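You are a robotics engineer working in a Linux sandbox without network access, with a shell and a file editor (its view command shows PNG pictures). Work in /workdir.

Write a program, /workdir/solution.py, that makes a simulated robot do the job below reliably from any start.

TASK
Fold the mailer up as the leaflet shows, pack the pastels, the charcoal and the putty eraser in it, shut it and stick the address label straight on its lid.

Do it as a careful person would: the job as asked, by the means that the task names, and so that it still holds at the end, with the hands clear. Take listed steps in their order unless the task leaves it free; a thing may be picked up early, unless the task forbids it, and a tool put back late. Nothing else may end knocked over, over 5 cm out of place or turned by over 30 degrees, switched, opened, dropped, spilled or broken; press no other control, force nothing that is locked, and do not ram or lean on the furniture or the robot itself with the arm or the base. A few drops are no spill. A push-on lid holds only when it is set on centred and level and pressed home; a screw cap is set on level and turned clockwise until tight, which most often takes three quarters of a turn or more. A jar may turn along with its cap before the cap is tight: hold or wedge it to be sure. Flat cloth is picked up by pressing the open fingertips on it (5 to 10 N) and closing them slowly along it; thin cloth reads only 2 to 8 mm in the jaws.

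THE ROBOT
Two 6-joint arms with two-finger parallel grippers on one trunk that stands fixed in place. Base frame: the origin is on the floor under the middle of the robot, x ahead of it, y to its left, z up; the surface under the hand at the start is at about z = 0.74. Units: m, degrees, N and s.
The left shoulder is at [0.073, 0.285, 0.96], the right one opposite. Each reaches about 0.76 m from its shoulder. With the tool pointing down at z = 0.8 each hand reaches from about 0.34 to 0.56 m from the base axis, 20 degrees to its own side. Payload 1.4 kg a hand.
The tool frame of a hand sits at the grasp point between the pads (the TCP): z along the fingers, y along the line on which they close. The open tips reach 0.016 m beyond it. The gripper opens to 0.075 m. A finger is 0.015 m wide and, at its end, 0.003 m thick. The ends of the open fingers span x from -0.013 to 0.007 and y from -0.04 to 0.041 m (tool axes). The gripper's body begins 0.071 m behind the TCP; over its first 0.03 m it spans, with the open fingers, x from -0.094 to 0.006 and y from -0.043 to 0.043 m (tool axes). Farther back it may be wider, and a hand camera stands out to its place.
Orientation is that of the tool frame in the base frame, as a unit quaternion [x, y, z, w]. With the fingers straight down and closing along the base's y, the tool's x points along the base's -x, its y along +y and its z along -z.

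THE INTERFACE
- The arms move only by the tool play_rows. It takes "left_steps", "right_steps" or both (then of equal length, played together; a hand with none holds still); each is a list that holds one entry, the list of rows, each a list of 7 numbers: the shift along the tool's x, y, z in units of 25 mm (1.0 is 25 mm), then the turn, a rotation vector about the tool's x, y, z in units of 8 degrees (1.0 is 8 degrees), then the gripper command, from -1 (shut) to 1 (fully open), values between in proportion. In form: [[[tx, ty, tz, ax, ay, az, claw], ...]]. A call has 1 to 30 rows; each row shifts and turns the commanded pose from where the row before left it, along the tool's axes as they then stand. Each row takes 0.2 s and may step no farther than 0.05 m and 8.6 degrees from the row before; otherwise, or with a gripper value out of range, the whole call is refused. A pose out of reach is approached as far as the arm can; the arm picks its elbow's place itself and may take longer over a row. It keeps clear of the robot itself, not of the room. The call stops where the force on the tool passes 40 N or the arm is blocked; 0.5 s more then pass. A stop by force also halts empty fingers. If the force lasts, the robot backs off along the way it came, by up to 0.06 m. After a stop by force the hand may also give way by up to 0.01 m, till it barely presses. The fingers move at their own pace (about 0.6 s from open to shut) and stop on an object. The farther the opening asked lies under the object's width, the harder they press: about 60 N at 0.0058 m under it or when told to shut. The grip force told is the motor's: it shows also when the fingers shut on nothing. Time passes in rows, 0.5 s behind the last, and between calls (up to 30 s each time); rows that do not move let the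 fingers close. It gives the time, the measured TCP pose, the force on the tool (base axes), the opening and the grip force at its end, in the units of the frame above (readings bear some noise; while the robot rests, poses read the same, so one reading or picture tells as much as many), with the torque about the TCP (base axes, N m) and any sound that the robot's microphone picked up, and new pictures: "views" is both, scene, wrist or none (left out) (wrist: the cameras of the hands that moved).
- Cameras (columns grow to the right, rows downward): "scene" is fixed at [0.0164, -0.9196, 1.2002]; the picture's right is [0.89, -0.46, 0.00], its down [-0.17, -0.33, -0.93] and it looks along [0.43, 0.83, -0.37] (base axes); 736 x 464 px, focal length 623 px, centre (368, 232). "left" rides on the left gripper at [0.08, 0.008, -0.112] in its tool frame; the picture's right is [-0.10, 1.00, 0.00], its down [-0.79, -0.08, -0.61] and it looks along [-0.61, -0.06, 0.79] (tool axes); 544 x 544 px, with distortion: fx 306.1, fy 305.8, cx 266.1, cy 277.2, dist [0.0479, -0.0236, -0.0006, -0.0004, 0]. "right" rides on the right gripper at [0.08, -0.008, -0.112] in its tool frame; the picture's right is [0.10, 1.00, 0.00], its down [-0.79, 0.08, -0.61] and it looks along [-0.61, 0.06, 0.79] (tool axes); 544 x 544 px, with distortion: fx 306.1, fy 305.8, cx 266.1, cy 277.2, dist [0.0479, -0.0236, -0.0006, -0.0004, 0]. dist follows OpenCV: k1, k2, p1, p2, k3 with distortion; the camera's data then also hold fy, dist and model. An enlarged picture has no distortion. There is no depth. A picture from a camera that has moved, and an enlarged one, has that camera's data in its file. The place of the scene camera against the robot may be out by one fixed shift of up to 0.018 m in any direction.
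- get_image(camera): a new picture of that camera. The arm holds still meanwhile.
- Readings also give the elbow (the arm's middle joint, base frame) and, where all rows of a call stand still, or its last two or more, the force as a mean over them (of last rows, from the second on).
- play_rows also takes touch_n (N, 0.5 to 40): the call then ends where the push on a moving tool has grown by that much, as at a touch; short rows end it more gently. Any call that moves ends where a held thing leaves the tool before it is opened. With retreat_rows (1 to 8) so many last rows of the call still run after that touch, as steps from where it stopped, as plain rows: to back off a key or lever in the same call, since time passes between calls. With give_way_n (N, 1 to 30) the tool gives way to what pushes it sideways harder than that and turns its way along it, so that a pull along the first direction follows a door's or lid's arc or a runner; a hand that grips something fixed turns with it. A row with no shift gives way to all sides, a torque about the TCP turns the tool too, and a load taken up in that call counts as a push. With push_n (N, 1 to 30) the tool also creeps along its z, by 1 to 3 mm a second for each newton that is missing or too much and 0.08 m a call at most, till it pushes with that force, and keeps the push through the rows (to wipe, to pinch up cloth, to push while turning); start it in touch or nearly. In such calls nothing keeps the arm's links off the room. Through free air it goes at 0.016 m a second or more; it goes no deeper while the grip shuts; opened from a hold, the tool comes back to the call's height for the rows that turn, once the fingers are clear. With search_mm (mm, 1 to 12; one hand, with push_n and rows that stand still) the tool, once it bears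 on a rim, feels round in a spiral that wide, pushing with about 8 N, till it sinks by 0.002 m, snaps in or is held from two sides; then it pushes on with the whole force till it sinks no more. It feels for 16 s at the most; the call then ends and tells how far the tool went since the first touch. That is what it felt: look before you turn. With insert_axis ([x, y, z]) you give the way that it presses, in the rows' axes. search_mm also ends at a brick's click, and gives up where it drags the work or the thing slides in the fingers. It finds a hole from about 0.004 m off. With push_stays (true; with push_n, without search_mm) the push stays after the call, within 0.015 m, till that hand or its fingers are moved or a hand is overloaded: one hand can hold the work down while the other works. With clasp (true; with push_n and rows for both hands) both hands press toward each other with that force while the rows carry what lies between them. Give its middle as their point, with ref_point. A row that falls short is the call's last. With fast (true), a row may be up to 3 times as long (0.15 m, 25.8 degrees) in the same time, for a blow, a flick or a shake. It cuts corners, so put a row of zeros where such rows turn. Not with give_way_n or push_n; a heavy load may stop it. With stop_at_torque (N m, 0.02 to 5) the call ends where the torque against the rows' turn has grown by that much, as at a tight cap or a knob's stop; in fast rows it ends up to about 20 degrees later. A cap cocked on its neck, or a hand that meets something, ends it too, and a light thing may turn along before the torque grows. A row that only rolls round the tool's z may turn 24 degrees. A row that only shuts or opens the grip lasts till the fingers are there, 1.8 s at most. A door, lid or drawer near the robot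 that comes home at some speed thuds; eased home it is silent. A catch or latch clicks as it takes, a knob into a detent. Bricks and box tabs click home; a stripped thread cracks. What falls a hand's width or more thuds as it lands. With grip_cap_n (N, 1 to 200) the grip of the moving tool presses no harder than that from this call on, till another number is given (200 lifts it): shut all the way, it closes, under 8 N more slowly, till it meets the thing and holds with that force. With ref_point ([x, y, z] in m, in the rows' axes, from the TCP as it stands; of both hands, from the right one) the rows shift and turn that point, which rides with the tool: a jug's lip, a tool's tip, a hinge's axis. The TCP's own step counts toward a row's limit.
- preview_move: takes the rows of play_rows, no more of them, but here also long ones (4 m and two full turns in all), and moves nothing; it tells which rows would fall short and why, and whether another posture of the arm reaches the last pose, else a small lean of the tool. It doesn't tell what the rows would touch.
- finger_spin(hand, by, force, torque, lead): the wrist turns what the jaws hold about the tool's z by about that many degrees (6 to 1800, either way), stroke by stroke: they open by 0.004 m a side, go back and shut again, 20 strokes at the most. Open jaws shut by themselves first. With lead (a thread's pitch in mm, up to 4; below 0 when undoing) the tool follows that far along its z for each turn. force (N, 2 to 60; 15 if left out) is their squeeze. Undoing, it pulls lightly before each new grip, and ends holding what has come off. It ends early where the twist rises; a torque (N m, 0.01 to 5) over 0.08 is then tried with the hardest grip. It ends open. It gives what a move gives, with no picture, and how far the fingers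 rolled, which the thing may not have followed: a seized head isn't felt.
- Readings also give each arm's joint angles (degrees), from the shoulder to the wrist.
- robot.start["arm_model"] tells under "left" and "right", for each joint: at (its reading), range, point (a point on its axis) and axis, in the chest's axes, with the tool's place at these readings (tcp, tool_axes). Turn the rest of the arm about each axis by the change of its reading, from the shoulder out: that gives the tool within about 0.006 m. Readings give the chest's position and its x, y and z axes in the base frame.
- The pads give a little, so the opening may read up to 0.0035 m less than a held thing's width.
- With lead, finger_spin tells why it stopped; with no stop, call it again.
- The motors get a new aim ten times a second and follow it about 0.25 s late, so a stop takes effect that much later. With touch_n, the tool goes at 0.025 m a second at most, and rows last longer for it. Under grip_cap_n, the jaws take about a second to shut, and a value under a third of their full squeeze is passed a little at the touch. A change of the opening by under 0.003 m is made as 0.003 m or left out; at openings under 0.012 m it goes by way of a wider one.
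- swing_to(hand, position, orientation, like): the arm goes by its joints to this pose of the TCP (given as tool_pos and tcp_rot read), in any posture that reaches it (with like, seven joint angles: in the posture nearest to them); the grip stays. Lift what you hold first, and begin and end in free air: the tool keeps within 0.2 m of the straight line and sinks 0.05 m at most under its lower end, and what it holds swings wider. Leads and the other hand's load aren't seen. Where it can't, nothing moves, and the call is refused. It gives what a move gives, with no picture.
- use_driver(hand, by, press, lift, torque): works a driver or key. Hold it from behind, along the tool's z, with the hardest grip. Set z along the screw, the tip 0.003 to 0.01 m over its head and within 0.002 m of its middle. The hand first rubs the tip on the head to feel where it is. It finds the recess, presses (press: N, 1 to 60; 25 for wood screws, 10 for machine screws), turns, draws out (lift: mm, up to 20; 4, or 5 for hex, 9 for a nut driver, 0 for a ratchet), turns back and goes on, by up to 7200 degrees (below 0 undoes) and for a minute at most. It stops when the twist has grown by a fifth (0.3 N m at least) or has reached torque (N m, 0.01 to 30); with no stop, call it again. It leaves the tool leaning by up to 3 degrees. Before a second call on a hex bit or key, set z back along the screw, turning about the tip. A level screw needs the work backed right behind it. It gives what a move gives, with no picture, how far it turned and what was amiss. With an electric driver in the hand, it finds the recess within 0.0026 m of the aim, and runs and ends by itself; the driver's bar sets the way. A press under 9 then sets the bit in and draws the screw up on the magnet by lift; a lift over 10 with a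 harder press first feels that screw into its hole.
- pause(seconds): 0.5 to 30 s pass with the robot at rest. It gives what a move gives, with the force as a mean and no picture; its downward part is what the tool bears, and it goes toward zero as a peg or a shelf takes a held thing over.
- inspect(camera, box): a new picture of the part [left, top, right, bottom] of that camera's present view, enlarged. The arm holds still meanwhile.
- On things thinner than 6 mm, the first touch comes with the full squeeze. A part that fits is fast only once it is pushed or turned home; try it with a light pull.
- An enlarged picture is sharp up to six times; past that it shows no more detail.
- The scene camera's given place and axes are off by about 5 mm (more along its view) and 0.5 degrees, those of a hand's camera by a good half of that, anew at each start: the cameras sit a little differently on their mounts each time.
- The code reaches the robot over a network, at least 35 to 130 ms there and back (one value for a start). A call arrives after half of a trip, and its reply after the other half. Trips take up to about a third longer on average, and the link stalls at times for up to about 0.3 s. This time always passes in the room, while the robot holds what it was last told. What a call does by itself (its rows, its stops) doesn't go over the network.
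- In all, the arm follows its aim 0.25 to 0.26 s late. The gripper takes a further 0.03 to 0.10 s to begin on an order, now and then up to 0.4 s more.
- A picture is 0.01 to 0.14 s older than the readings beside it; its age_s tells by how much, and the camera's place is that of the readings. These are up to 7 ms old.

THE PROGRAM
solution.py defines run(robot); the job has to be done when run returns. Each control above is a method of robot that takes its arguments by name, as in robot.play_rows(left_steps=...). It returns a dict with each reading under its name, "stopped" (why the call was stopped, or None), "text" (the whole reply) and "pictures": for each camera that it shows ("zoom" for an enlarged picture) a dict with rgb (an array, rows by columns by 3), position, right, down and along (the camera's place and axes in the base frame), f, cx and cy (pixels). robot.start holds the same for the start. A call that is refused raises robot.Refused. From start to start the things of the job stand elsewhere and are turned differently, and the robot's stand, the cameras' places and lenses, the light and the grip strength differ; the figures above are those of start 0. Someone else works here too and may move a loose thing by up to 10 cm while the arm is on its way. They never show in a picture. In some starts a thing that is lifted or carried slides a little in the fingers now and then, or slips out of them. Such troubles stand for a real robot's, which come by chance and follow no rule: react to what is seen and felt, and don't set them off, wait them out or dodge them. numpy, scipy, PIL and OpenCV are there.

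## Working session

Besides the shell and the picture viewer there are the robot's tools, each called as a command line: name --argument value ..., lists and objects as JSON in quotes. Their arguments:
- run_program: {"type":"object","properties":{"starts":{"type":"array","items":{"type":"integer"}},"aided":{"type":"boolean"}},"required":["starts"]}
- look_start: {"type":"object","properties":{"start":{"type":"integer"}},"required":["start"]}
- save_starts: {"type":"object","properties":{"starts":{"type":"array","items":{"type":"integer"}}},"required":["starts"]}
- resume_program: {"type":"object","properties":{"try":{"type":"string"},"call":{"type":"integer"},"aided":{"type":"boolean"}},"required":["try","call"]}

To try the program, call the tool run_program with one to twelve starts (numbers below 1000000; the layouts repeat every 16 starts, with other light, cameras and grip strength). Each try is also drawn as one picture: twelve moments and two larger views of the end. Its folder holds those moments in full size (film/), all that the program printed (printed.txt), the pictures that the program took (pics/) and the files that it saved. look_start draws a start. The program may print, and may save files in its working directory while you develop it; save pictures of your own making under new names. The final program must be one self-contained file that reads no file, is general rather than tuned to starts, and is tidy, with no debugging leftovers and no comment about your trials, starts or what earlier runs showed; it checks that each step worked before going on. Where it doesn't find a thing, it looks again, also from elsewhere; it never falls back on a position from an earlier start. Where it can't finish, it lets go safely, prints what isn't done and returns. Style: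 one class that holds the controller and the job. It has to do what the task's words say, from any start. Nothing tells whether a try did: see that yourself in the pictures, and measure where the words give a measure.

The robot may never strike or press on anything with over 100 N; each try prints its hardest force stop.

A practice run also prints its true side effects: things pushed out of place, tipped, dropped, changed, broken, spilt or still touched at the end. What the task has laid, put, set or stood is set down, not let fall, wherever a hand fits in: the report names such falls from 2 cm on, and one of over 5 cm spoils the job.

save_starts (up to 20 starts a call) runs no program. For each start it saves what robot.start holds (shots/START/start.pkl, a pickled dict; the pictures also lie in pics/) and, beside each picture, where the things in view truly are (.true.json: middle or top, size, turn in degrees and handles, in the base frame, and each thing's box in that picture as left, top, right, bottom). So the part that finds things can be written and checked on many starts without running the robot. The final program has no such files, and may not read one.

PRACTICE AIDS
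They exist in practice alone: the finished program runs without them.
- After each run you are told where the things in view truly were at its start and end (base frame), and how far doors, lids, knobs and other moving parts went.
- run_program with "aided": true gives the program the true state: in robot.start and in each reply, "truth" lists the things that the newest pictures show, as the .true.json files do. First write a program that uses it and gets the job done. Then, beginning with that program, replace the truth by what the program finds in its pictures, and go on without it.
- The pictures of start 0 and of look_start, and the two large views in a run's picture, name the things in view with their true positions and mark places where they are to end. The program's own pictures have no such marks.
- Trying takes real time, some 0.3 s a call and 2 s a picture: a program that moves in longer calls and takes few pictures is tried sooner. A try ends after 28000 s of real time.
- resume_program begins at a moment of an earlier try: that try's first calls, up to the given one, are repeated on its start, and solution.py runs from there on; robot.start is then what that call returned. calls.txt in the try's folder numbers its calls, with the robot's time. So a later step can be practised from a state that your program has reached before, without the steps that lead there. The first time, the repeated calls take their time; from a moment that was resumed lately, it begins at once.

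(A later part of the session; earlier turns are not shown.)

```bash
cd /workdir && cat dev/ctl.py
```

```text
# ---------------------------------------------------------------- the job

PARKED = np.array([-8, 4, 101, 73, 90, -8.0])
SURVEY = np.array([(0, 21, 103, 67, 51, -8), (27, -18, 144, -1, 81, 26), (72, 7, 120, 52, 134, -43),
                   (57, 53, 52, 76, 104, -74), (63, 38, 62, 78, 130, 66)], float)
# Where the mailer is sought, from where it should be: shifts (mm) and a turn.
GUESSES = [(0, 0, 0), (0, -10, -4), (0, -10, 4), (0, 12, 0), (70, 0, 0), (-70, 0, 0), (0, 70, 0), (0, -70, 0),
           (0, 25, 25), (0, 25, -25), (60, 60, 0), (-60, 60, 0), (60, -60, 0), (-60, -60, 0)]
POINT = np.array([0, 0, TIP])
UP = np.array([0, 0, 1.0])
# The ways of the fingertips that work on a side: their place across the mailer and above the table (mm), the hand's
# lean, the opening (mm), the push across and up (N), and the angles of the outer wall, the wall's top and the inner wall.
RAISING = np.array([
    (215, 7, 2, 72, 0, 0, 0, 0, 15), (207, 8, 4, 72, -2.5, 0, 0, 0, 16), (203, 25, 13, 64, -3, 1, 0, 3, 22),
    (195, 44, 25, 54, -3, 1, 2, 7, 31), (181, 59, 32, 46, -2.5, 1, 8, 10, 35), (163, 79, 30, 44, -2, 1, 20, 10, 37),
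    (136, 100, 20, 44, -2.5, 1, 40, 10, 36), (105, 112, 10, 44, -2.5, 1, 61, 8, 32), (82, 115, 5, 44, -2.5, 0, 76, 7, 29),
    (135, 105, 20, 50, 0, 0, 53, 1, 19), (188, 90, 34, 50, 0, 0, 33, 0, 22)], float)
CREASING = np.array([
    (152, 39, 35, 36, 0, 0, 33, 0, 22), (152, 39, 35, 0, 0, 0, 34, 15, 5), (157, 31, 14, 0, 2, -3, 31, 43, 2),
    (161, 22, -7, 0, 2, -4, 18, 77, 2), (163, 12, -28, 0, 1.5, -4, 6, 96, 16), (145, 48, -10, 0, 0, 0, 42, 57, 1),
    (145, 48, -10, 30, 0, 0, 31, 50, 18), (138, 95, -10, 40, 0, 0, 31, 50, 18), (140, 145, 0, 50, 0, 0, 31, 50, 18)], float)
ROLLING = np.array([
    (200, 120, 30, 60, 0, 0, 31, 50, 18), (195, 78, 30, 60, 0, 0, 31, 50, 18), (140, 64, 30, 60, -2, 0, 51, 73, 24),
    (105, 70, 28, 54, -3, -1, 73, 72, 23), (86, 62, 25, 44, -3, -3, 82, 77, 26), (84, 48, 16, 38, -3, -4, 88, 92, 33),
    (85, 33, 6, 34, -2, -3, 90, 95, 48), (87, 16, 0, 32, -1, 0, 90, 92, 66)], float)
WING_CORNER = np.array([141, 243, 0]) * MM
OVER_SIDE = rx(20) @ down(-90)
SIDE_HOME = {"fear": 89.6, "bear": 89.6, "outer": 89.6, "top": 86, "inner": 93}
LID_GRIP = {h: grip_on("lid", (s * 76, 184), (-s * 0.77, -0.64), (s, 0)) for h, s in SIDE.items()}
CORNER = np.array([-7.5 * MM, 0, TIP])
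# The way of the fingertips that lay the label down: their place along the lid and above it (mm).
LAYING = [(4.5, 77), (-6, 66), (-15, 54), (-22, 40), (-25, 27), (-27, 16)]
# The pitch and twist with which a hand can take the label, the best first; the later ones keep farther from the body.
LABEL_GRIPS = [(46, 0), (43, 0), (40, 0), (40, -5), (38, -8), (36, -12), (34, -18)]
PLATFORM_FRONT = 0.15
BOARD, FEEDER = TABLE + 8 * MM, TABLE + 75 * MM
GOODS_PLACES = [(0.4, -0.35), (0.26, -0.37), (0.5, -0.34), (0.33, -0.46), (0.44, -0.48), (0.3, -0.24), (0.42, -0.22)]
LABEL_PLACES = [(0.39, 0.38), (0.3, 0.36), (0.47, 0.4), (0.36, 0.5), (0.36, 0.25)]
# For each of the goods: how far from its middle it is gripped (mm), with what force (N), and where in the mailer
# its left end is set down (mm).
PACKING = {"charcoal": (10, 10, (-63, 8)), "pastels": (18, 10, (-73, -13)), "putty eraser": (0, 6, (33, -13))}


class Unfinished(Exception):
    """A step has not had its effect."""


def require(condition, trouble):
    if not condition:
        raise Unfinished(trouble)


class Job:
    """The controller of both arms, what is known of the mailer, and the steps of the job."""

    def __init__(self, robot):
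        self.robot = robot
        self.reply = robot.start
        chest = np.array(robot.start["chest position"])
        self.chain = {h: make_chain(robot.start["arm_model"][h], chest) for h in HANDS}
        self.errors = {h: ERROR_MEAN.copy() for h in HANDS}
        self.mount = dict(MOUNTS)
        self.heading = {h: np.zeros(6) for h in HANDS}
        self.opening = {h: 75 for h in HANDS}
        self.command, self.aimed, self.goal = {}, {}, {}
        self.resync()
        self.adrift = set()
        self.mailer = self.home = self.label = self.carrier = self.clamping = self.pin = self.set_down = None
        self.angles = dict.fromkeys(list(PANELS)[1:], 0.0)
        self.locked = set()
        self.holding = {}
        self.clicks = 0

    # ------------------------------------------------------------ readings

    def joints(self, h):
        return np.array(self.reply[h + "_joint angles"])[JOINTS]

    def read_pose(self, h):
        return pose(self.reply[h + "_tool_pos"], Rotation.from_quat(self.reply[h + "_tcp_rot"]).as_matrix())

    def gap(self, h):
        return self.reply[h + "_finger_gap"]

    def force(self, h):
        return np.array(self.reply[h + "_wrist_force"])

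    def hand(self, h):
        """Where the hand truly is."""
        q, chain = self.joints(h), self.chain[h]
        return self.read_pose(h) @ inv(forward(chain, q)[0]) @ self.posed(h, q - PLAY * self.heading[h])

    def posed(self, h, q):
        return true_forward(self.chain[h], self.errors[h], q)

    def tip(self, h, local=POINT):
        """A point of the hand in the mailer's frame, in millimetres."""
        return apply(inv(self.mailer) @ self.hand(h), local) / MM

    def take(self, reply):
        before = {h: self.joints(h) for h in HANDS}
        self.reply = reply
        self.clicks += reply["text"].count("click")
        for h in HANDS:
            moved = self.joints(h) - before[h]
            self.heading[h] = np.clip(self.heading[h] + moved / 0.15 * (np.abs(moved) > 0.15), -1, 1)
        if self.carrier:
            h, grip = self.carrier
            T = self.hand(h) @ grip
            self.mailer = flat_pose(T[0, 3], T[1, 3], yaw_of(T))

    def attach(self, h):
        """From now on the mailer is taken to move with this hand."""
        self.carrier = h, inv(self.hand(h)) @ self.mailer

    def aim_at(self, h, q):
        self.command[h], self.aimed[h], self.goal[h] = forward(self.chain[h], q)[0], q, self.posed(h, q)

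    def resync(self):
        for h in HANDS:
            self.command[h], self.aimed[h], self.goal[h] = self.read_pose(h), self.joints(h), self.hand(h)

    # ------------------------------------------------------------ motion

    def at(self, point, R, local=POINT):
        """The hand's pose with its point `local` on `point` (mm) and turned by R, both in the mailer's frame."""
        return self.mailer @ hand_at(np.array(point, float) * MM, R, local)

    def posture(self, h, goal):
        q, margin = any_inverse(self.chain[h], self.errors[h], goal)
        if margin < 0.5:
            raise Unfinished(f"the {h} hand can't reach {np.round(goal[:3, 3], 3)}: {np.round(q)}")
        return q

    def pressing(self, h, point, R, force, local=POINT, moment=(0, 0, 0)):
        """As `at`, but so far beyond that the soft joints push there with `force` and twist with `moment`."""
        q = self.posture(h, self.at(point, R, local))
        T, points, axes = forward(self.chain[h], q)
        M = self.mailer[:3, :3]
        torque = np.cross(axes, apply(T, local) - points) @ M @ force + axes @ M @ moment
        return self.posed(h, q + np.degrees(torque / STIFFNESS))

    def move(self, paths, speed=0.15, rest=0, jaws=None, halts=3, **options):
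        """Takes each hand through its poses, in step with the other; `jaws` is the opening (mm), or one for each pose."""
        paths = {h: [p] if isinstance(p, np.ndarray) else list(p) for h, p in paths.items()}
        legs = max(map(len, paths.values()))
        paths = {h: [self.goal[h]] + p + p[-1:] * (legs - len(p)) for h, p in paths.items()}
        goals, marks = {h: [] for h in paths}, []
        for i in range(legs):
            steps = [untwist(inv(p[i]) @ p[i + 1]) for p in paths.values()]
            n = max(max(np.linalg.norm(s[:3]) / (0.2 * speed), np.degrees(np.linalg.norm(s[3:])) / 7.5) for s in steps)
            n = max(1, int(np.ceil(n - 1e-6)))
            marks.append(n + (marks[-1] if marks else -1))
            for h, p in paths.items():
                goals[h] += [blend(p[i], p[i + 1], k / n) for k in range(1, n)] + [p[i + 1]]
        goals = {h: g + g[-1:] * rest for h, g in goals.items()}
        openings = {h: np.interp(range(len(g)), marks, np.broadcast_to(self.opening[h] if jaws is None else jaws, legs))
                    for h, g in goals.items()}
        postures = {h: self.plan(h, g) for h, g in goals.items()}
        count = marks[-1] + 1 + rest
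        for i in range(0, count, 30):
            rows = {h + "_steps": [self.rows(h, q[i:i + 30], openings[h][i:i + 30])] for h, q in postures.items()}
            self.take(self.robot.play_rows(**rows, **options))
            halt = re.search(r"(?:stopped in|the arm can:) rows? (\d+)", self.reply["text"])
            done = i + int(halt[1]) if halt else min(i + 30, count)
            for h in goals:
                self.aim_at(h, postures[h][done - 1])
                self.opening[h] = openings[h][done - 1]
            if halt or self.reply["stopped"]:
                self.after_halt(goals)
                require(halts, "an arm is halted time and again")
                if done < count:
                    self.move({h: g[done:] for h, g in goals.items()}, speed, halts=halts - 1,
                              jaws=None if jaws is None else openings[h][done:], **options)
                return

    def after_halt(self, moving):
        """Readies the hands to take up a move that has ended early, unless an arm has met something."""
        stopped, idle = self.reply["stopped"], {h: self.goal[h] for h in HANDS if h not in moving}
        self.adrift.update(HANDS if stopped else moving)
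        if stopped:
            self.resync()
            require("left the tool" in stopped, stopped)
            if idle:
                self.move(idle, speed=0.05, halts=1)
        else:
            short = re.search(r"short by ([\d.]+) m and ([\d.]+) deg", self.reply["text"])
            require(short and float(short[1]) < 0.012 and float(short[2]) < 6, "an arm fell short of its aim")

    def plan(self, h, goals):
        postures = [self.aimed[h]]
        for goal in goals:
            q, margin = inverse(self.chain[h], self.errors[h], goal, postures[-1])
            require(margin > 0.3, f"the {h} hand can't reach {np.round(goal[:3, 3], 3)}")
            postures.append(q)
        return postures[1:]

    def rows(self, h, postures, openings):
        poses = [self.command[h]] + [forward(self.chain[h], q)[0] for q in postures]
        steps = [untwist(inv(a) @ b) for a, b in zip(poses, poses[1:])]
        return [np.r_[step[:3] / 0.025, np.degrees(step[3:]) / 8, np.clip(opening / 37.5 - 1, -1, 1)].tolist()
                for step, opening in zip(steps, openings)]

    def glide(self, goals, **options):
        """Takes each hand by its joints to a pose or a posture."""
        ends = {h: g if g.ndim == 1 else self.posture(h, g) for h, g in goals.items()}
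        n = max(int(np.abs(q - self.aimed[h]).max() / 4.5) + 1 for h, q in ends.items())
        return self.move({h: [self.posed(h, k) for k in np.linspace(self.aimed[h], q, n + 1)[1:]]
                          for h, q in ends.items()}, speed=0.24, **options)

    def can_reach(self, h, first, *others):
        """Whether the hand can glide to the first pose and go on through the others."""
        ends, margins = zip(*(any_inverse(self.chain[h], self.errors[h], goal) for goal in (first, *others)))
        if min(margins) < 4:
            return False
        postures = [*np.linspace(self.aimed[h], ends[0], 9)[1:], *ends[1:]]
        rows = self.rows(h, postures, [self.opening[h]] * len(postures))
        return "short" not in self.robot.preview_move(**{h + "_steps": [rows]})["text"]

    def jaws(self, h, opening, **options):
        self.move({h: self.goal[h]}, jaws=opening, **options)

    def rise(self, *hands, height=0.94):
        self.move({h: shifted(self.goal[h], (0, 0, max(0.0, height - self.goal[h][2, 3]))) for h in hands})

    def park(self, *hands):
        """Takes the hands out of the way, where one that has been halted gets an exact aim again."""
        away = {h: PARKED for h in hands if np.abs(self.aimed[h] - PARKED).max() > 1}
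        if away:
            self.glide(away)
        for h in sorted(self.adrift.intersection(hands)):
            T = self.command[h]
            self.take(self.robot.swing_to(hand=h, position=T[:3, 3].tolist(), like=self.reply[h + "_joint angles"],
                                          orientation=Rotation.from_matrix(T[:3, :3]).as_quat().tolist()))
            self.adrift.remove(h)

    def settle(self, h, goal, within=1.0 * MM, tries=3, local=POINT):
        """Shifts the command until the fingertips rest at `goal`."""
        for _ in range(tries):
            miss = apply(goal, local) - apply(self.hand(h), local)
            if np.linalg.norm(miss) < within:
                break
            self.move({h: shifted(self.goal[h], miss)}, rest=1)

    # ------------------------------------------------------------ seeing

    def look(self, h):
        view = make_view(self.robot.get_image(camera=h)["pictures"][h])
        view.hand, view.gap, view.q = h, self.gap(h), self.joints(h) - PLAY * self.heading[h]
        view.slip = view.T @ inv(MOUNTS[h]) @ inv(forward(self.chain[h], self.joints(h))[0])
        view.T = view.slip @ self.posed(h, view.q) @ self.mount[h]
        hide(view, [apply(inv(self.mount[h]), hull) for hull in hand_hulls(view.gap)], 6)
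        g = OTHER[h]
        joints = forward(self.chain[g], self.joints(g))[1]
        links = [(self.hand(g), hull) for hull in hand_hulls(self.gap(g)) + WRIST_HULLS]
        links += [(np.eye(4), np.vstack([joints[i] + BALL, joints[i + 1] + BALL])) for i in (2, 3)]
        hide(view, [apply(inv(view.T) @ T, hull) for T, hull in links], 8)
        return view

    def facing(self, eye, target, frame=None):
        """The hand's pose that shows `target` from `eye` (mm) in the part of the picture that the fingers leave free."""
        R = aim(np.subtract(target, eye), -UP) @ ry(15)
        return (self.mailer if frame is None else frame) @ hand_at(np.multiply(eye, MM), R, MOUNTS["left"][:3, 3] * (1, 0, 1))

    def locate(self, h, **doubt):
        """Learns the mailer's place and shape from the hand's camera; the named creases may stand anywhere in a range."""
        view, best = self.look(h), None
        loose = [name for name, angle in self.angles.items() if abs(angle) > 3 and name not in self.locked]
        for x, y, yaw in GUESSES:
            far = np.hypot(x, y) > 20
            if best and (far or best.share > 0.75):
                break
            fit = fit_mailer(view, self.mailer @ flat_pose(x * MM, y * MM, yaw, 0), self.angles, doubt, loose)
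            if fit and fit.share > (best.share if best else 0.6 if far else 0.45):
                best = fit
        self.seen(view, best, doubt)
        require(best, "the mailer isn't seen where it was")
        self.mailer, self.angles = best.mailer, best.angles
        if self.carrier:
            self.attach(self.carrier[0])

    def side_view(self, h, **doubt):
        self.glide({h: self.facing((SIDE[h] * 260, -110, 270), (SIDE[h] * 90, 0, 35))}, rest=2)
        self.locate(h, **doubt)

    def sight(self, h, name, near, least=0.68, **search):
        """The pose of a thing's top, if the hand's camera shows it in the plane of `near`."""
        top, score = find_print(self.look(h), name, near, **search)
        self.sighted(name, top, score)
        return top if score > least else None

    def search(self, h, name, places, level, **search):
        """Looks down at one place after another, and gives the pose of a thing's top as soon as it shows."""
        for x, y in places:
            near = flat_pose(x, y, -90, level)
            eye = 0, min((0.26 - x) * 700, -15), (1.05 - level) / MM
            self.glide({h: self.facing(eye, (0, 0, 0), near)}, jaws=75, rest=2)
            top = self.sight(h, name, near, **search)
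            if top is not None:
                return top
        return None

    def survey(self):
        """Looks at the flat blank from many postures to learn where it and the hands truly are."""
        views = []
        self.rise(*HANDS)
        self.park(*HANDS)
        for h in HANDS:
            for i, q in enumerate(SURVEY):
                self.glide({h: q}, jaws=0 if i == 3 else 75, rest=2)
                view = self.look(h)
                view.blank, view.information, share = fit_blank(view, find_blank(view)[0])
                self.say(h[0] + '%.2f' % share)
                if share > 0.7:
                    views.append(view)
            self.park(h)
            require(sum(view.hand == h for view in views) > 2, f"the {h} hand's camera doesn't show the blank")
        misfit = self.calibrate(views)
        self.say('misfit', np.round(misfit, 1))
        require(misfit.max() < 12, "the pictures of the blank don't agree")

    def calibrate(self, views):
        """Fits the arms' errors and the blank's place to the pictures of the flat blank."""
        n = len(ERROR_MEAN)
        for h in HANDS:
            self.mount[h] = fit_mount(h, [v for v in views if v.hand == h])
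        noise = np.diag(np.array([0.4 * MM] * 3 + [0.002] * 3) ** 2)
        roots = [np.linalg.inv(np.linalg.cholesky(9 * np.linalg.inv(v.information) + noise)) for v in views]

        def residual(x):
            parts = []
            for v, root in zip(views, roots):
                errors = x[:n] if v.hand == "left" else x[n:2 * n]
                camera = v.slip @ true_forward(self.chain[v.hand], errors, v.q) @ self.mount[v.hand]
                parts.append(root @ untwist(inv(camera) @ flat_pose(*x[-3:]) @ inv(v.blank)))
            return np.concatenate(parts)

        seen = views[-1].T @ views[-1].blank
        place = [seen[0, 3], seen[1, 3], yaw_of(seen)]
        x = prior = np.r_[ERROR_MEAN, ERROR_MEAN, place]
        spread = np.r_[ERROR_SPREAD, ERROR_SPREAD, 0.1, 0.1, 20]
        for scale in (200, 20, 4):
            x, _, r = solve(residual, x, prior, spread, scale, sigma=1, rounds=2)
        self.errors, self.mailer = {"left": x[:n], "right": x[n:2 * n]}, flat_pose(*x[-3:])
        for h in HANDS:
            self.goal[h] = self.posed(h, self.aimed[h])
        return np.abs(r).reshape(-1, 6).max(1)
```

```bash
cd /workdir && grep -n "== 12\|== 13\|== 14\|== 15\|step" runs/105_start61/printed.txt | head -30; awk '/fold the tuck flap/{f=1} f' runs/105_start61/printed.txt | cut -c1-260 | head -70
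```

```text
(no output)
```

```bash
cd /workdir && grep -n "^\[1[2-6]\]" runs/105_start61/printed.txt | cut -c1-900 | head -24; echo; tail -5 runs/105_start61/printed.txt | cut -c1-300; cat dev/pic.py
```

```text
Trouble: an arm is halted time and again
Trouble: the lid doesn't stay shut
Trouble: an arm is halted time and again
Trouble: the lid doesn't stay shut
Not done: shut the lid; lay the label on the lid; press the label on
"pic.py run call... : montage of the pictures taken at these get_image calls"
import sys,glob,re,os
sys.path.insert(0,'/workdir/dev'); from mont import mont
d=glob.glob(f'/workdir/runs/{sys.argv[1]}')[0]
calls=[int(l.split()[0].strip(':.')) for l in open(d+'/calls.txt') if 'get_image' in l]
fs=sorted((f for f in glob.glob(d+'/pics/*.png') if not os.path.basename(f).startswith('000')),key=lambda f:int(os.path.basename(f).split('_')[0]))
m=dict(zip(calls[::-1],fs[::-1])); sel=[m[min(m,key=lambda k:abs(k-int(c)))] for c in sys.argv[2:]]; print(len(calls),len(fs),sel)
mont(sel,'/workdir/v/m.png',3,400)
```

```bash
cd /workdir && cat dev/dbg.py; ls runs/105_start61; cat s.sh; cat dev/tuck.py
```

```text
import pickle, os, time, traceback, glob
np.set_printoptions(precision=3, suppress=True, linewidth=200)
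LOG=open('log.txt','w')
def log(*a): print(*a,file=LOG,flush=True)
SHORT={'front wall':'front','back wall':'back','lid':'lid','tuck flap':'tuck'}
for _s,_t in(('left','L'),('right','R')):
    for _a,_b in(('front ear','fear'),('back ear','bear'),('outer wall','outer'),('wall top','top'),('inner wall','inner'),('lid wing','wing')): SHORT[f'{_s} {_a}']=_b+_t
def fm(v,n=1): return ','.join(f'{x:.{n}f}' for x in v)
WATCH={}; LAST=[99,99]; SNAP={}; PEEK={}; STEP={}; STOP=[]
class Counted:
    def __init__(s,robot,n=0): s.r=robot; s.n=n; s.start=robot.start; s.Refused=robot.Refused; s.truth=robot.start.get('truth',[])
    def __getattr__(s,k):
        def f(**kw):
            s.n+=1
            r=getattr(s.r,k)(**kw)
            if 'truth' in r: s.truth=r['truth']
            for t in s.truth:
                n=SHORT.get(t['name'][7:])
                if n in WATCH and 'now' in t and abs(t['now']-WATCH[n])>0.9:
                    WATCH[n]=t['now']; log('   ~',s.n,n,t['now'],'<'.join(f.name for f in traceback.extract_stack()[::-1][2:5]))
            if k!='preview_move':
                ex=[l for l in r['text'].split('\n') if not l.startswith(('left_','right_','chest','t:','left joints','right joints','taken')) and 'times; it has' not in l and 'stops so far' not in l and l.strip()]
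                if ex or r['stopped']: log('   #',s.n,k,r['stopped'] or '',' | '.join(ex)[:260])
            elif 'short' in r['text']: log('   #',s.n,'preview',r['text'][-230:].replace('\n',' '))
            return r
        return f
class Dbg(Job):
    def ck(s,tag):
        d={k:v for k,v in s.__dict__.items() if k!='robot'}; d['reply']={k:v for k,v in s.reply.items() if k!='pictures'}
        pickle.dump((s.robot.n,d),open(f'ck_{tag}.pkl','wb'))
    def note(s,h,tag,local=(0,0,TIP)):
        s.show(h,tag,local); s.ck('c%d'%s.robot.n)
        if tag in PEEK:
            for g in HANDS:
                v=s.look(g); s.seen(v,fit_mailer(v,s.mailer,s.angles,PEEK[tag],['wingL','wingR']),PEEK[tag])
        if tag in SNAP: s.snap(*SNAP.pop(tag))
        if tag in STOP: raise SystemError(tag)
    def starting(s,i,name):
        log('=====',i,name,'call',s.robot.n,'t',s.reply['t'],time.strftime('%H:%M:%S')); s.ck(str(i))
        if i>=LAST[0]: raise SystemError('last')
    def troubled(s,e):
        log(s.robot.n,'TROUBLE',str(e)[:160],[f"{f.name}:{f.lineno}" for f in traceback.extract_tb(e.__traceback__)][1:]); LAST[1]-=1
        if LAST[1]<0: raise SystemError('troubles')
    def say(s,*a): log(s.robot.n,*a)
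    def sighted(s,name,T,score):
        t=thing(s,name); log(s.robot.n,'SIGHT',name,'%.2f'%score,fm([*T[:2,3]*1000,yaw_of(T)],0),t and 'true '+fm([*np.array(t['centre'])*1000,t['yaw'],t['tilt']],0))
    def seen(s,view,fit,doubt):
        tr=s.ang(); m=s.tm()
        d=dict(view.__dict__); d.pop('votes',0)
        pickle.dump(dict(view={k:(v.astype('f2') if k in('colour','chroma','teal','grey') else v) for k,v in d.items()},mailer=s.mailer,angles=dict(s.angles),doubt=doubt,true=tr,tm=m),open(f'view_{s.robot.n:03d}.pkl','wb'))
        if not fit: log(s.robot.n,'SEE',view.hand[0],'no fit'); return
        mv=inv(s.mailer)@fit.mailer; e=inv(s.tpose())@fit.mailer if m else np.eye(4)
        log(s.robot.n,'SEE',view.hand[0],'%.2f/%d'%(fit.share,sum(fit.shown.values())),'mv',fm([*mv[:2,3]*1000,yaw_of(mv)]),'err',fm([*e[:2,3]*1000,yaw_of(e)],0),' '.join(f"{k}={v:.0f}"+(f"({tr[k]:.0f})" if k in tr and abs(tr[k]-v)>2 else '') for k,v in fit.angles.items() if k in doubt or (k in tr and abs(tr[k]-v)>3)))
    def turning(s,paths,states,**o):
        n=STEP.get(len(states),0)
        if not n: return Job.turning(s,paths,states,**o)
        for i in range(0,len(states),n):
            Job.turning(s,{h:p[i:i+n] for h,p in paths.items()},states[i:i+n],**{k:(v[i:i+n] if isinstance(v,list) else v) for k,v in o.items()})
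            h=list(paths)[0]; s.note(h,'st%d'%(i//n),(0,SIDE[h]*s.gap(h)/2,TIP))
            if 'st%d'%(i//n) in STOP: raise Unfinished('stop')
    def tpose(s):
        m=s.tm(); return flat_pose(m['centre'][0],m['centre'][1],m['yaw'])
    def follow(s):
        "truth-aided update of mailer pose and angles"
        s.take(s.robot.play_rows(left_steps=[[[0,0,0,0,0,0,s.opening['left']/37.5-1]]],views='scene'))
        T=s.tpose()
        if 'off' not in s.__dict__: s.off=s.mailer@inv(T)
        s.mailer=s.off@T; s.angles.update(s.ang())
    def ang(s):
        return {SHORT[t['name'][7:]]:t['now'] for t in s.robot.truth if 'moves' in t and t['name'][7:] in SHORT}
    def tm(s):
        for t in s.robot.truth:
            if t['name']=='mailer': return t
    def mm(s,m):
        if not m: return ''
        t=f"M({m['centre'][0]},{m['centre'][1]},{m['centre'][2]},{m['yaw']},t{m['tilt']}) "
        if t==s.__dict__.get('_m'): return ''
        s._m=t; return t
    def tr(s):
        m=s.tm(); old=s.__dict__.setdefault('_a',{}); new={k:v for k,v in sorted(s.ang().items()) if abs(v-old.get(k,0))>0.7}; old.update(new)
        return s.mm(m)+' '.join(f'{k}={v:.0f}' for k,v in new.items())
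    def show(s,h,tag='',local=(0,0,TIP)):
        T=s.hand(h); M=inv(s.mailer); p=apply(M@T,local)*1000; g=apply(M@s.goal[h],local)*1000
        log(s.robot.n,tag,h[0],'p',fm(p),'d',fm(g-p,0),'F',fm(M[:3,:3]@s.force(h),0),'g%.0f'%(s.gap(h)*1000),s.tr())
    def snap(s,at=(0,0,0.04),w=0.16):
        sc=s.scene; v=apply(s.mailer,at)-sc['position']; z=v@sc['along']; c=np.array([v@sc['right'],v@sc['down']])/z*sc['f']+[sc['cx'],sc['cy']]; k=w*sc['f']/z
        s.robot.inspect(camera='scene',box=[int(max(0,c[0]-k*1.58)),int(max(0,c[1]-k)),int(min(736,c[0]+k*1.58)),int(min(464,c[1]+k))]); log(s.robot.n,'snap',s.tr())
def begin(robot,ck=None):
    if ck is None:
        j=Dbg(Counted(robot)); j.scene={k:v for k,v in robot.start['pictures']['scene'].items() if k!='rgb'}; return j
    n,d=pickle.load(open(glob.glob(f'/workdir/runs/{ck[0]}*/ck_{ck[1]}.pkl')[0],'rb')); j=Dbg.__new__(Dbg); j.carrier=None; j.adrift=set(); j.__dict__.update(d); j.robot=Counted(robot,n); return j
def run(robot):
    try: exp(robot)
    except Exception as e: log("EXC",repr(e)[:200],[f"{f.name}:{f.lineno}" for f in traceback.extract_tb(e.__traceback__)][1:])
def ori(az,tx=0,ty=0):
    "mailer-frame orientation: camera side toward azimuth az, then top leaned by tx toward +x, ty toward +y"
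    z=-unit([np.tan(np.radians(tx)),np.tan(np.radians(ty)),1]); ax=np.cross((0,0,-1),z); n=np.linalg.norm(ax)
    R=aim((0,0,-1),(np.cos(np.radians(az)),np.sin(np.radians(az)),0))
    return (turn(ax/n,np.degrees(np.arcsin(n))) if n>1e-9 else np.eye(3))@R
def wz(j,h,local=POINT,w=50):
    c=apply(inv(j.mount[h]),local); u,v=c[:2]/c[2]*306+(266,277)
    j.robot.inspect(camera=h,box=[int(max(0,u-w)),int(max(0,v-w)),int(min(544,u+w)),int(min(544,v+w))])
def cheat(j):
    m=j.tm(); j.mailer=flat_pose(m['centre'][0],m['centre'][1],m['yaw'])
def cs(t): return np.cos(np.radians(t)),np.sin(np.radians(t))
def refind(j,h):
    v=j.look(h); T,H,share=fit_blank(v,j.mailer); T=v.T@T; j.mailer=flat_pose(T[0,3],T[1,3],yaw_of(T)); log('refind %.2f'%share,fm(T[:3,3]*1000),'%.1f'%yaw_of(T),j.tr())
def thing(j,name):
    for t in j.robot.truth:
        if t['name']==name: return t
def lab(j,tag,name='label'):
    t=thing(j,name); log(j.robot.n,tag,t and {k:v for k,v in t.items() if k not in('name','box')})
def preview(j,h,Ts):
    q,m=any_inverse(j.chain[h],j.errors[h],Ts[0])
    if m<1: return 'ik'
    qs=list(np.linspace(j.aimed[h],q,11)[1:])
    for T in Ts[1:]: qs.append(inverse(j.chain[h],j.errors[h],T,qs[-1])[0])
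    t=j.robot.r.preview_move(**{h+'_steps':[j.rows(h,qs,[40]*len(qs))]})['text']
    return t

def resume(robot,*ck):
    j=begin(robot,ck); j.robot.truth=robot.start.get('truth',[]); return j
calls.txt
ck_0.pkl
ck_1.pkl
ck_10.pkl
ck_11.pkl
ck_12.pkl
ck_13.pkl
ck_14.pkl
ck_15.pkl
ck_2.pkl
ck_3.pkl
ck_4.pkl
ck_5.pkl
ck_6.pkl
ck_7.pkl
ck_8.pkl
ck_9.pkl
ck_c101.pkl
ck_c111.pkl
ck_c114.pkl
ck_c118.pkl
ck_c119.pkl
ck_c120.pkl
ck_c122.pkl
ck_c128.pkl
ck_c135.pkl
ck_c137.pkl
ck_c138.pkl
ck_c139.pkl
ck_c140.pkl
ck_c150.pkl
ck_c151.pkl
ck_c159.pkl
ck_c163.pkl
ck_c165.pkl
ck_c166.pkl
ck_c171.pkl
ck_c172.pkl
ck_c176.pkl
ck_c177.pkl
ck_c178.pkl
ck_c180.pkl
ck_c193.pkl
ck_c195.pkl
ck_c196.pkl
ck_c197.pkl
ck_c198.pkl
ck_c206.pkl
ck_c208.pkl
ck_c210.pkl
ck_c212.pkl
ck_c213.pkl
ck_c215.pkl
ck_c216.pkl
ck_c218.pkl
ck_c223.pkl
ck_c234.pkl
ck_c239.pkl
ck_c243.pkl
ck_c244.pkl
ck_c245.pkl
ck_c247.pkl
ck_c252.pkl
ck_c253.pkl
ck_c254.pkl
ck_c256.pkl
ck_c268.pkl
ck_c270.pkl
ck_c271.pkl
ck_c272.pkl
ck_c273.pkl
ck_c280.pkl
ck_c282.pkl
ck_c284.pkl
ck_c286.pkl
ck_c287.pkl
ck_c289.pkl
ck_c290.pkl
ck_c292.pkl
ck_c300.pkl
ck_c308.pkl
ck_c312.pkl
ck_c335.pkl
ck_c338.pkl
ck_c342.pkl
ck_c351.pkl
ck_c370.pkl
ck_c373.pkl
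ck_c379.pkl
ck_c398.pkl
ck_c401.pkl
ck_c407.pkl
ck_c417.pkl
ck_c420.pkl
ck_c423.pkl
ck_c424.pkl
ck_c425.pkl
ck_c426.pkl
ck_c437.pkl
ck_c439.pkl
ck_c449.pkl
ck_c452.pkl
ck_c459.pkl
ck_c461.pkl
ck_c475.pkl
ck_c478.pkl
ck_c479.pkl
ck_c481.pkl
ck_c482.pkl
ck_c484.pkl
ck_c488.pkl
ck_c511.pkl
ck_c514.pkl
ck_c515.pkl
ck_c517.pkl
ck_c521.pkl
ck_c526.pkl
ck_c527.pkl
ck_c530.pkl
ck_c532.pkl
ck_c543.pkl
ck_c556.pkl
ck_c560.pkl
ck_c62.pkl
ck_c64.pkl
ck_c65.pkl
ck_c66.pkl
ck_c67.pkl
ck_c75.pkl
ck_c81.pkl
ck_c82.pkl
ck_c91.pkl
ck_c93.pkl
ck_c97.pkl
ck_c98.pkl
ck_c99.pkl
film
film.png
log.txt
pics
printed.txt
solution.py
view_030.pkl
view_039.pkl
view_041.pkl
view_053.pkl
view_057.pkl
view_071.pkl
view_077.pkl
view_087.pkl
view_095.pkl
view_104.pkl
view_116.pkl
view_125.pkl
view_132.pkl
view_145.pkl
view_156.pkl
view_168.pkl
view_174.pkl
view_183.pkl
view_188.pkl
view_202.pkl
view_230.pkl
view_241.pkl
view_250.pkl
view_259.pkl
view_263.pkl
view_277.pkl
view_304.pkl
view_317.pkl
view_346.pkl
view_354.pkl
view_383.pkl
view_411.pkl
view_431.pkl
view_433.pkl
view_442.pkl
view_454.pkl
view_465.pkl
view_472.pkl
view_480.pkl
view_483.pkl
view_485.pkl
view_489.pkl
view_505.pkl
view_508.pkl
view_516.pkl
view_522.pkl
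view_537.pkl
view_541.pkl
view_554.pkl
view_563.pkl
view_567.pkl
#!/bin/bash
for d in runs/$1_*; do echo "== $d: $(tail -1 $d/printed.txt | cut -c1-70)"; awk '/=====/{s=$2} /TROUBLE|EXC|on lid/{print "  ["s"] "$0}' $d/log.txt | sed 's/, .require:[0-9]*.//' | ./f.sh 190; done
import re,glob,sys
for f in sorted(sum((glob.glob(f'/workdir/runs/{r}_*/log.txt') for r in sys.argv[1:]),[])):
    s=open(f).read()
    if '===== 15' not in s: continue
    s=s.split('===== 15')[1].split('===== 16')[0]; a=dict(lid='?',tuck='?'); out=[]
    for l in s.split('\n'):
        w=l.split()
        if len(w)<3: continue
        if w[1]=='SEE':
            if out: out.append('[y%s %s]'%(round(float(w[5].split(',')[1])),' '.join(k[0]+k.split('=')[1] for k in w if k.startswith(('lid','tuck')))))
            continue
        a.update(re.findall(r'(lid|tuck)=(-?\d+)',l))
        if re.match(r'tuck\d|tucked',w[1]): out.append(f"{w[1][4:]}:{a['lid']}/{a['tuck']}")
        if w[1]=='tuck': out[-1]+='(%s|%s)'%(w[6].split(',',1)[1],','.join(str(round(float(k))) for k in w[4].split(',')[1:]))
        if w[1]=='TROUBLE': out.append('TROUBLE')
    print(f.split('/')[3].replace('_start','/'),' '.join(out))
```

```bash
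cd /workdir && awk '/===== 12/{f=1} f' runs/105_start61/log.txt | cut -c1-220 | head -64; echo; awk '/===== 15/{f=1} f' runs/105_start88/log.txt | cut -c1-220 | head -22
```

```text
===== 12 fold the tuck flap call 413 t 973.7 10:17:01
417 pinched l p -44.3,-60.8,47.3 d -1,1,0 F -1,-0,0 g3 
420 clamped l p -48.7,-60.1,44.4 d -22,-9,-15 F -4,-3,22 g3 M(0.384,0.002,0.742,-89.0,t0) 
423 pinched r p 17.1,104.7,208.1 d -2,-6,-4 F -1,5,6 g2 M(0.385,0.002,0.741,-89.0,t0) front=90 lid=-28 tuck=43
424 carried r p 18.5,93.3,167.2 d 3,-7,-29 F -2,1,7 g2 lid=-39 tuck=118
425 bent r p 18.6,93.2,167.3 d 3,-7,-29 F -0,1,7 g2 
426 carried r p 17.2,43.3,198.2 d -2,-2,-2 F 2,3,0 g2 M(0.385,0.002,0.742,-89.0,t0) back=90 lid=-12 tuck=82
431 SEE r 0.90/227 mv -3.1,0.5,0.8 err -0,6,-0 lid=-15 tuck=69 topR=86(90)
===== 13 fold the right wing call 431 t 1034.5 10:19:07
433 SEE r 0.88/226 mv -0.1,-0.2,0.1 err -1,6,-0 lid=-15 topR=86(90)
437 squeezed r p 58.6,46.6,131.0 d -9,-3,3 F 7,1,-0 g23 M(0.389,0.005,0.743,-86.0,t1) lid=-1 tuck=70 wingR=146
439 free r p 165.6,47.8,146.4 d -3,-2,1 F -0,0,-0 g54 M(0.389,0.005,0.742,-86.0,t0) wingR=87
442 SEE r 0.82/251 mv -1.8,1.1,1.0 err -1,5,-1 lid=-3(-6) wingR=89
===== 14 fold the left wing call 442 t 1080.1 10:20:59
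449 pinched r p 46.9,-60.2,48.4 d -2,0,-1 F 0,3,4 g3 M(0.389,0.005,0.741,-87.0,t0) lid=-6
452 clamped r p 48.7,-57.5,45.9 d 16,-15,-11 F 2,-3,20 g3 M(0.389,0.0,0.742,-89.0,t1) front=89
454 SEE l 0.87/172 mv 1.9,-1.4,0.2 err 2,-0,-1 lid=-4 topR=86(90) innerR=93(90) wingR=91(87)
   # 457 play_rows stopped in row 24 (left hand): the held thing left the tool; the commanded pose is now the measured one stopped in row 24 (left hand): the held thing left the tool; the commanded pose is now the measur
459 squeezed l p -60.0,48.1,131.1 d 1,0,1 F -3,0,-0 g22 M(0.394,-0.004,0.743,-92.0,t2) front=90 lid=2 tuck=68 wingL=147
461 free l p -160.7,48.1,144.9 d -2,-2,2 F 2,-5,0 g52 M(0.394,-0.004,0.742,-92.0,t1) front=89 wingL=88
465 SEE l 0.73/259 mv 3.2,1.4,-0.9 err 5,-2,-1 lid=4(-3) topR=86(90) innerR=93(90) wingR=92(87) wingL=83(88)
===== 15 shut the lid call 465 t 1153.0 10:23:30
472 SEE r 0.81/252 mv -6.9,6.0,0.3 err -2,4,-0 lid=-2(-5) tuck=70(65) topR=86(90) innerR=93(90)
475 lowered r p -5.0,-16.9,179.0 d 0,-1,2 F -4,3,2 g0 M(0.394,-0.003,0.741,-92.0,t0) lid=16 tuck=80
478 backed l p 6.7,38.7,122.0 d -1,-7,2 F 2,9,1 g0 M(0.388,-0.003,0.741,-92.0,t0) back=91 lid=15 tuck=82
479 tuck42 l p 4.7,30.3,100.1 d -2,-7,-4 F -1,2,3 g0 M(0.385,-0.003,0.741,-92.0,t0) lid=36 tuck=94 wingR=88
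479 tuck r p -4.6,-52.6,138.6 d 2,-1,-1 F 1,-0,4 g0 
480 SEE r 0.85/204 mv 0.3,-7.7,-0.3 err -2,6,-1 lid=38(36) tuck=81(94) topR=86(90) wingL=82(88)
481 tuck43 l p 4.5,29.8,95.9 d -8,-26,-5 F -1,4,5 g0 M(0.378,-0.003,0.741,-91.0,t0) lid=37 tuck=118
481 tuck r p -2.4,-39.3,126.6 d 6,4,-0 F -1,-4,3 g0 
482 tuck66 l p -1.5,17.1,80.2 d -3,-5,-2 F 1,1,1 g0 M(0.346,0.0,0.741,-90.0,t0) lid=18 tuck=71 wingR=87
482 tuck r p 1.4,-45.6,90.0 d -1,1,1 F 3,-0,2 g0 
483 SEE l 1.00/82 mv -3.5,-42.8,1.6 err -4,2,-1 lid=44(18) tuck=107(71) topR=86(90) innerR=93(90) wingL=82(88)
484 tuck66 l p -7.0,10.8,74.3 d 1,1,1 F 1,5,0 g0 M(0.296,0.002,0.741,-85.0,t0) lid=15 topR=90 tuck=69
484 tuck r p 0.8,-45.2,89.6 d 0,-0,1 F 0,-0,3 g0 
485 SEE l 0.95/103 mv 1.1,-49.4,5.7 err -2,3,-0 lid=44(15) tuck=107(69) topR=86(90) innerR=93(90) wingL=82(88)
   # 486 play_rows  right hand out of reach, approached as far as the arm can: row 12 (row 12: the arm would meet the robot's body; short by 0.004 m and 0.0 degrees)
   # 487 play_rows  right hand out of reach, approached as far as the arm can: row 1 (row 1: the arm would meet the robot's body; short by 0.004 m and 0.0 degrees)
488 tuck66 l p -7.7,13.0,73.0 d 0,-1,-1 F 0,4,7 g0 M(0.249,-0.002,0.741,-81.0,t0) tuck=66
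488 tuck r p 0.1,-46.2,96.5 d 1,0,-6 F 0,0,3 g0 
489 SEE l 0.83/112 mv 5.3,-47.7,3.2 err 3,2,-1 lid=66(14) tuck=107(66) topR=86(90) innerR=93(90) wingL=82(87)
   # 490 play_rows  right hand out of reach, approached as far as the arm can: row 1 (row 1: the arm would meet the robot's body; short by 0.006 m and 0.0 degrees)
   # 491 play_rows  right hand out of reach, approached as far as the arm can: row 1 (row 1: the arm would meet the robot's body; short by 0.006 m and 0.0 degrees)
   # 492 play_rows  right hand out of reach, approached as far as the arm can: row 1 (row 1: the arm would meet the robot's body; short by 0.007 m and 0.0 degrees)
   # 493 play_rows  right hand out of reach, approached as far as the arm can: row 1 (row 1: the arm would meet the robot's body; short by 0.006 m and 0.0 degrees)
493 TROUBLE an arm is halted time and again ['shut:1686', 'tuck_in:1678', 'bend:1651', 'turning:2065', 'turning:1161', 'move:830', 'move:830', 'move:830', 'move:828', 'require:707']
505 SEE r 0.76/248 mv 4.8,-8.8,-3.3 err -4,1,-1 lid=14 tuck=60(57) topR=86(90) innerR=93(90)
508 SEE r 0.79/288 mv 0.0,2.2,0.3 err -4,3,-0 lid=15 topR=86(90) innerR=93(90)
511 lowered r p -5.1,-18.8,185.9 d 0,-0,1 F -2,1,3 g0 M(0.243,-0.015,0.742,-85.0,t1) back=90 lid=18 tuck=69
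514 backed l p 1.6,35.1,121.4 d 2,-1,2 F 1,2,0 g0 M(0.242,-0.015,0.742,-85.0,t6) 
515 tuck42 l p 2.4,29.4,101.2 d -0,0,-3 F -1,1,3 g0 M(0.242,-0.015,0.742,-85.0,t9) back=91 lid=35 tuck=87
515 tuck r p -5.8,-55.9,145.2 d 2,-0,-2 F -0,-1,3 g0 
516 SEE r 0.51/235 mv -7.7,3.4,-0.4 err -12,8,-1 lid=48(35) topR=86(90) wingL=82(88)
517 tuck43 l p 3.3,30.5,96.7 d -13,-27,-5 F -1,5,5 g0 M(0.255,-0.008,0.741,-80.0,t0) lid=54 tuck=88 wingL=88 wingR=88
517 tuck r p 3.1,-37.4,126.1 d 3,4,1 F -1,-5,2 g0 
   # 518 play_rows  right hand out of reach, approached as far as the arm can: row 6 (row 6: the arm would meet the robot's body; short by 0.005 m and 0.0 degrees)
   # 519 play_rows  right hand out of reach, approached as far as the arm can: row 1 (row 1: the arm would meet the robot's body; short by 0.005 m and 0.0 degrees)
   # 520 play_rows  right hand out of reach, approached as far as the arm can: row 1 (row 1: the arm would meet the robot's body; short by 0.004 m and 0.0 degrees)
521 tuck66 l p -0.9,19.1,84.9 d -8,-7,-5 F 1,3,4 g0 M(0.255,-0.007,0.742,-79.0,t1) lid=78 tuck=71
521 tuck r p 5.9,-41.9,103.4 d -2,-1,-11 F -2,-0,2 g0 
522 SEE l 0.94/176 mv 3.3,4.6,5.4 err -2,-1,-1 lid=81(78) tuck=107(71) wingL=82(89)
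   # 523 play_rows  right hand out of reach, approached as far as the arm can: row 1 (row 1: the arm would meet the robot's body; short by 0.007 m and 2.0 degrees)
   # 524 play_rows  right hand out of reach, approached as far as the arm can: row 1 (row 1: the arm would meet the robot's body; short by 0.006 m and 2.0 degrees)
   # 525 play_rows  right hand out of reach, approached as far as the arm can: row 1 (row 1: the arm would meet the robot's body; short by 0.007 m and 2.0 degrees)

===== 15 shut the lid call 464 t 1148.0 10:23:23
470 SEE r 0.79/269 mv -5.9,3.5,0.1 err -3,11,-0 lid=-2(-5)
473 lowered r p -4.6,-17.9,182.7 d -0,0,1 F -4,3,1 g0 M(0.384,-0.002,0.741,-92.0,t0) front=89 lid=14 tuck=76
476 backed l p 2.5,41.9,121.6 d 3,-9,3 F 2,7,1 g0 M(0.378,-0.002,0.741,-92.0,t0) 
477 tuck42 l p 3.2,32.3,99.6 d 0,-7,-3 F 2,3,3 g0 M(0.376,-0.002,0.741,-92.0,t0) lid=37 tuck=84 wingL=88 wingR=88
477 tuck r p -5.2,-55.8,141.8 d 2,1,-3 F 1,0,4 g0 
478 SEE r 0.87/191 mv 5.6,-6.3,-0.2 err 3,13,-1 lid=41(37) tuck=79(84)
479 tuck43 l p 2.9,29.9,95.7 d -6,-27,-5 F -0,10,8 g0 M(0.37,-0.006,0.741,-91.0,t0) lid=40 tuck=112
479 tuck r p -4.3,-42.9,124.6 d 7,8,2 F -2,-4,3 g0 
480 tuck66 l p 2.4,25.0,86.2 d -6,-14,-7 F -0,4,8 g0 lid=63 tuck=117 wingL=89 wingR=89
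480 tuck r p -0.2,-51.4,87.1 d 1,7,5 F 1,-4,4 g0 
481 SEE l 0.94/122 mv 4.6,-11.2,1.1 err 3,7,-0 lid=65(63) tuck=107(117) wingR=85(89)
482 tuck68 l p 0.6,29.9,83.1 d -2,-14,-3 F 1,8,4 g0 M(0.367,-0.006,0.741,-90.0,t0) lid=72 tuck=103
482 tuck r p -0.2,-53.9,82.4 d -0,4,4 F -2,1,-1 g0 
483 tucked l p -1.2,31.7,78.7 d -10,-3,-9 F 3,1,8 g0 lid=78 tuck=99
486 down r p 0.5,-41.4,72.8 d -1,1,-3 F 1,1,2 g0 M(0.367,-0.004,0.741,-90.0,t0) lid=90 tuck=90
488 home r p 3.3,-45.4,67.0 d 20,-26,-21 F 0,2,13 g0 lid=91 tuck=88
492 SEE r 0.70/309 mv -7.2,0.6,1.0 err -2,11,-0 lid=87(91)
===== 16 lay the label on the lid call 492 t 1234.3 10:25:18
494 SEE r 0.91/180 mv 3.5,1.5,0.5 err 2,12,0 
506 SEE r 0.68/246 mv -10.2,-3.3,-1.7 err -3,11,0 
508 SEE r 0.75/264 mv 2.9,-0.5,-0.1 err -1,11,0 
```

```bash
cd /workdir && python3 dev/pic.py 105_start61 472 480 483 485 489 505
```

```text
74 74 ['/workdir/runs/105_start61/pics/524_right.png', '/workdir/runs/105_start61/pics/532_right.png', '/workdir/runs/105_start61/pics/535_left.png', '/workdir/runs/105_start61/pics/537_left.png', '/workdir/runs/105_start61/pics/542_left.png', '/workdir/runs/105_start61/pics/558_right.png']
```

View /workdir/v/m.png

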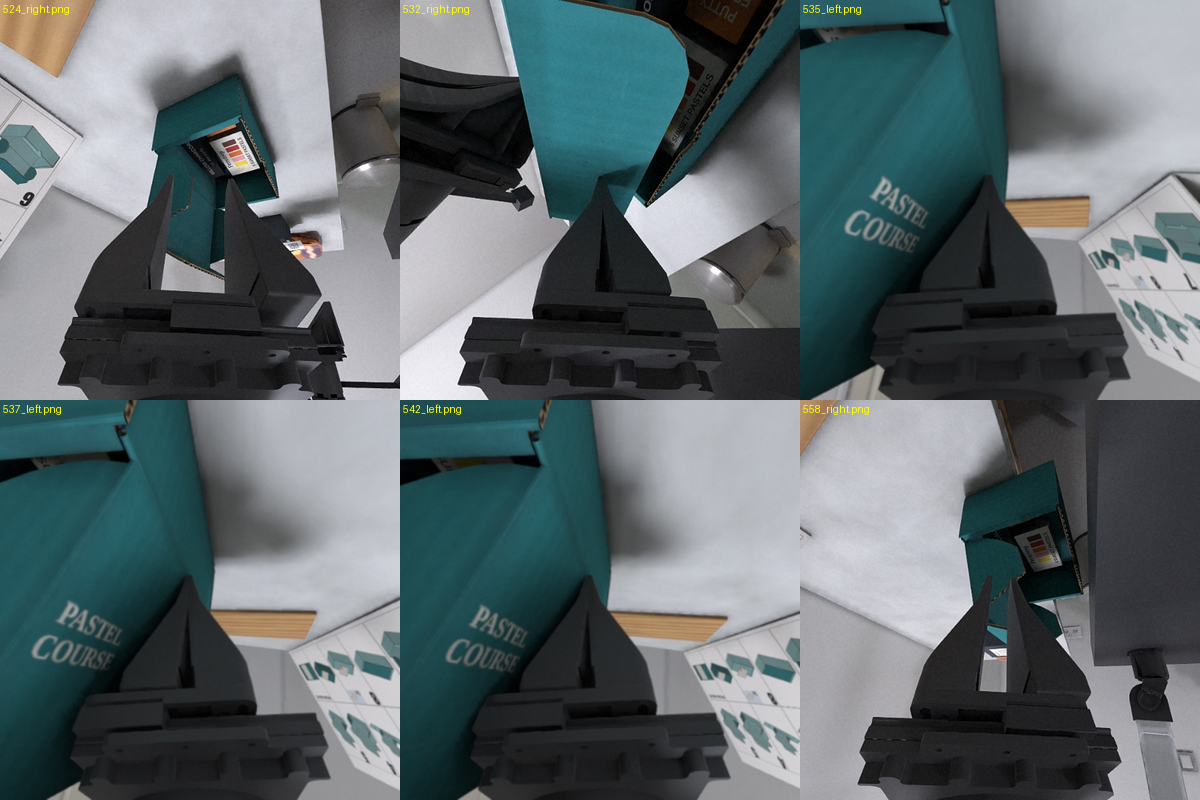

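```bash
cd /workdir; grep -n "PANELS" dev/geo.py | head; sed -n '/^def panel(/,/^def /p' dev/geo.py | head -50
```

```text
157:PANELS = build_panels()
164:    for name, panel in PANELS.items():
174:    return PANELS[name].stiffness * np.sign(give) * min(abs(give), max(20, abs(angle) / 2))
186:    for panel in PANELS.values():
188:        free = ~np.any([inside(other.shape, p + n * d * MM) for other in PANELS.values() for d in (0.5, 5)], 0)
341:        for panel in PANELS.values():
```

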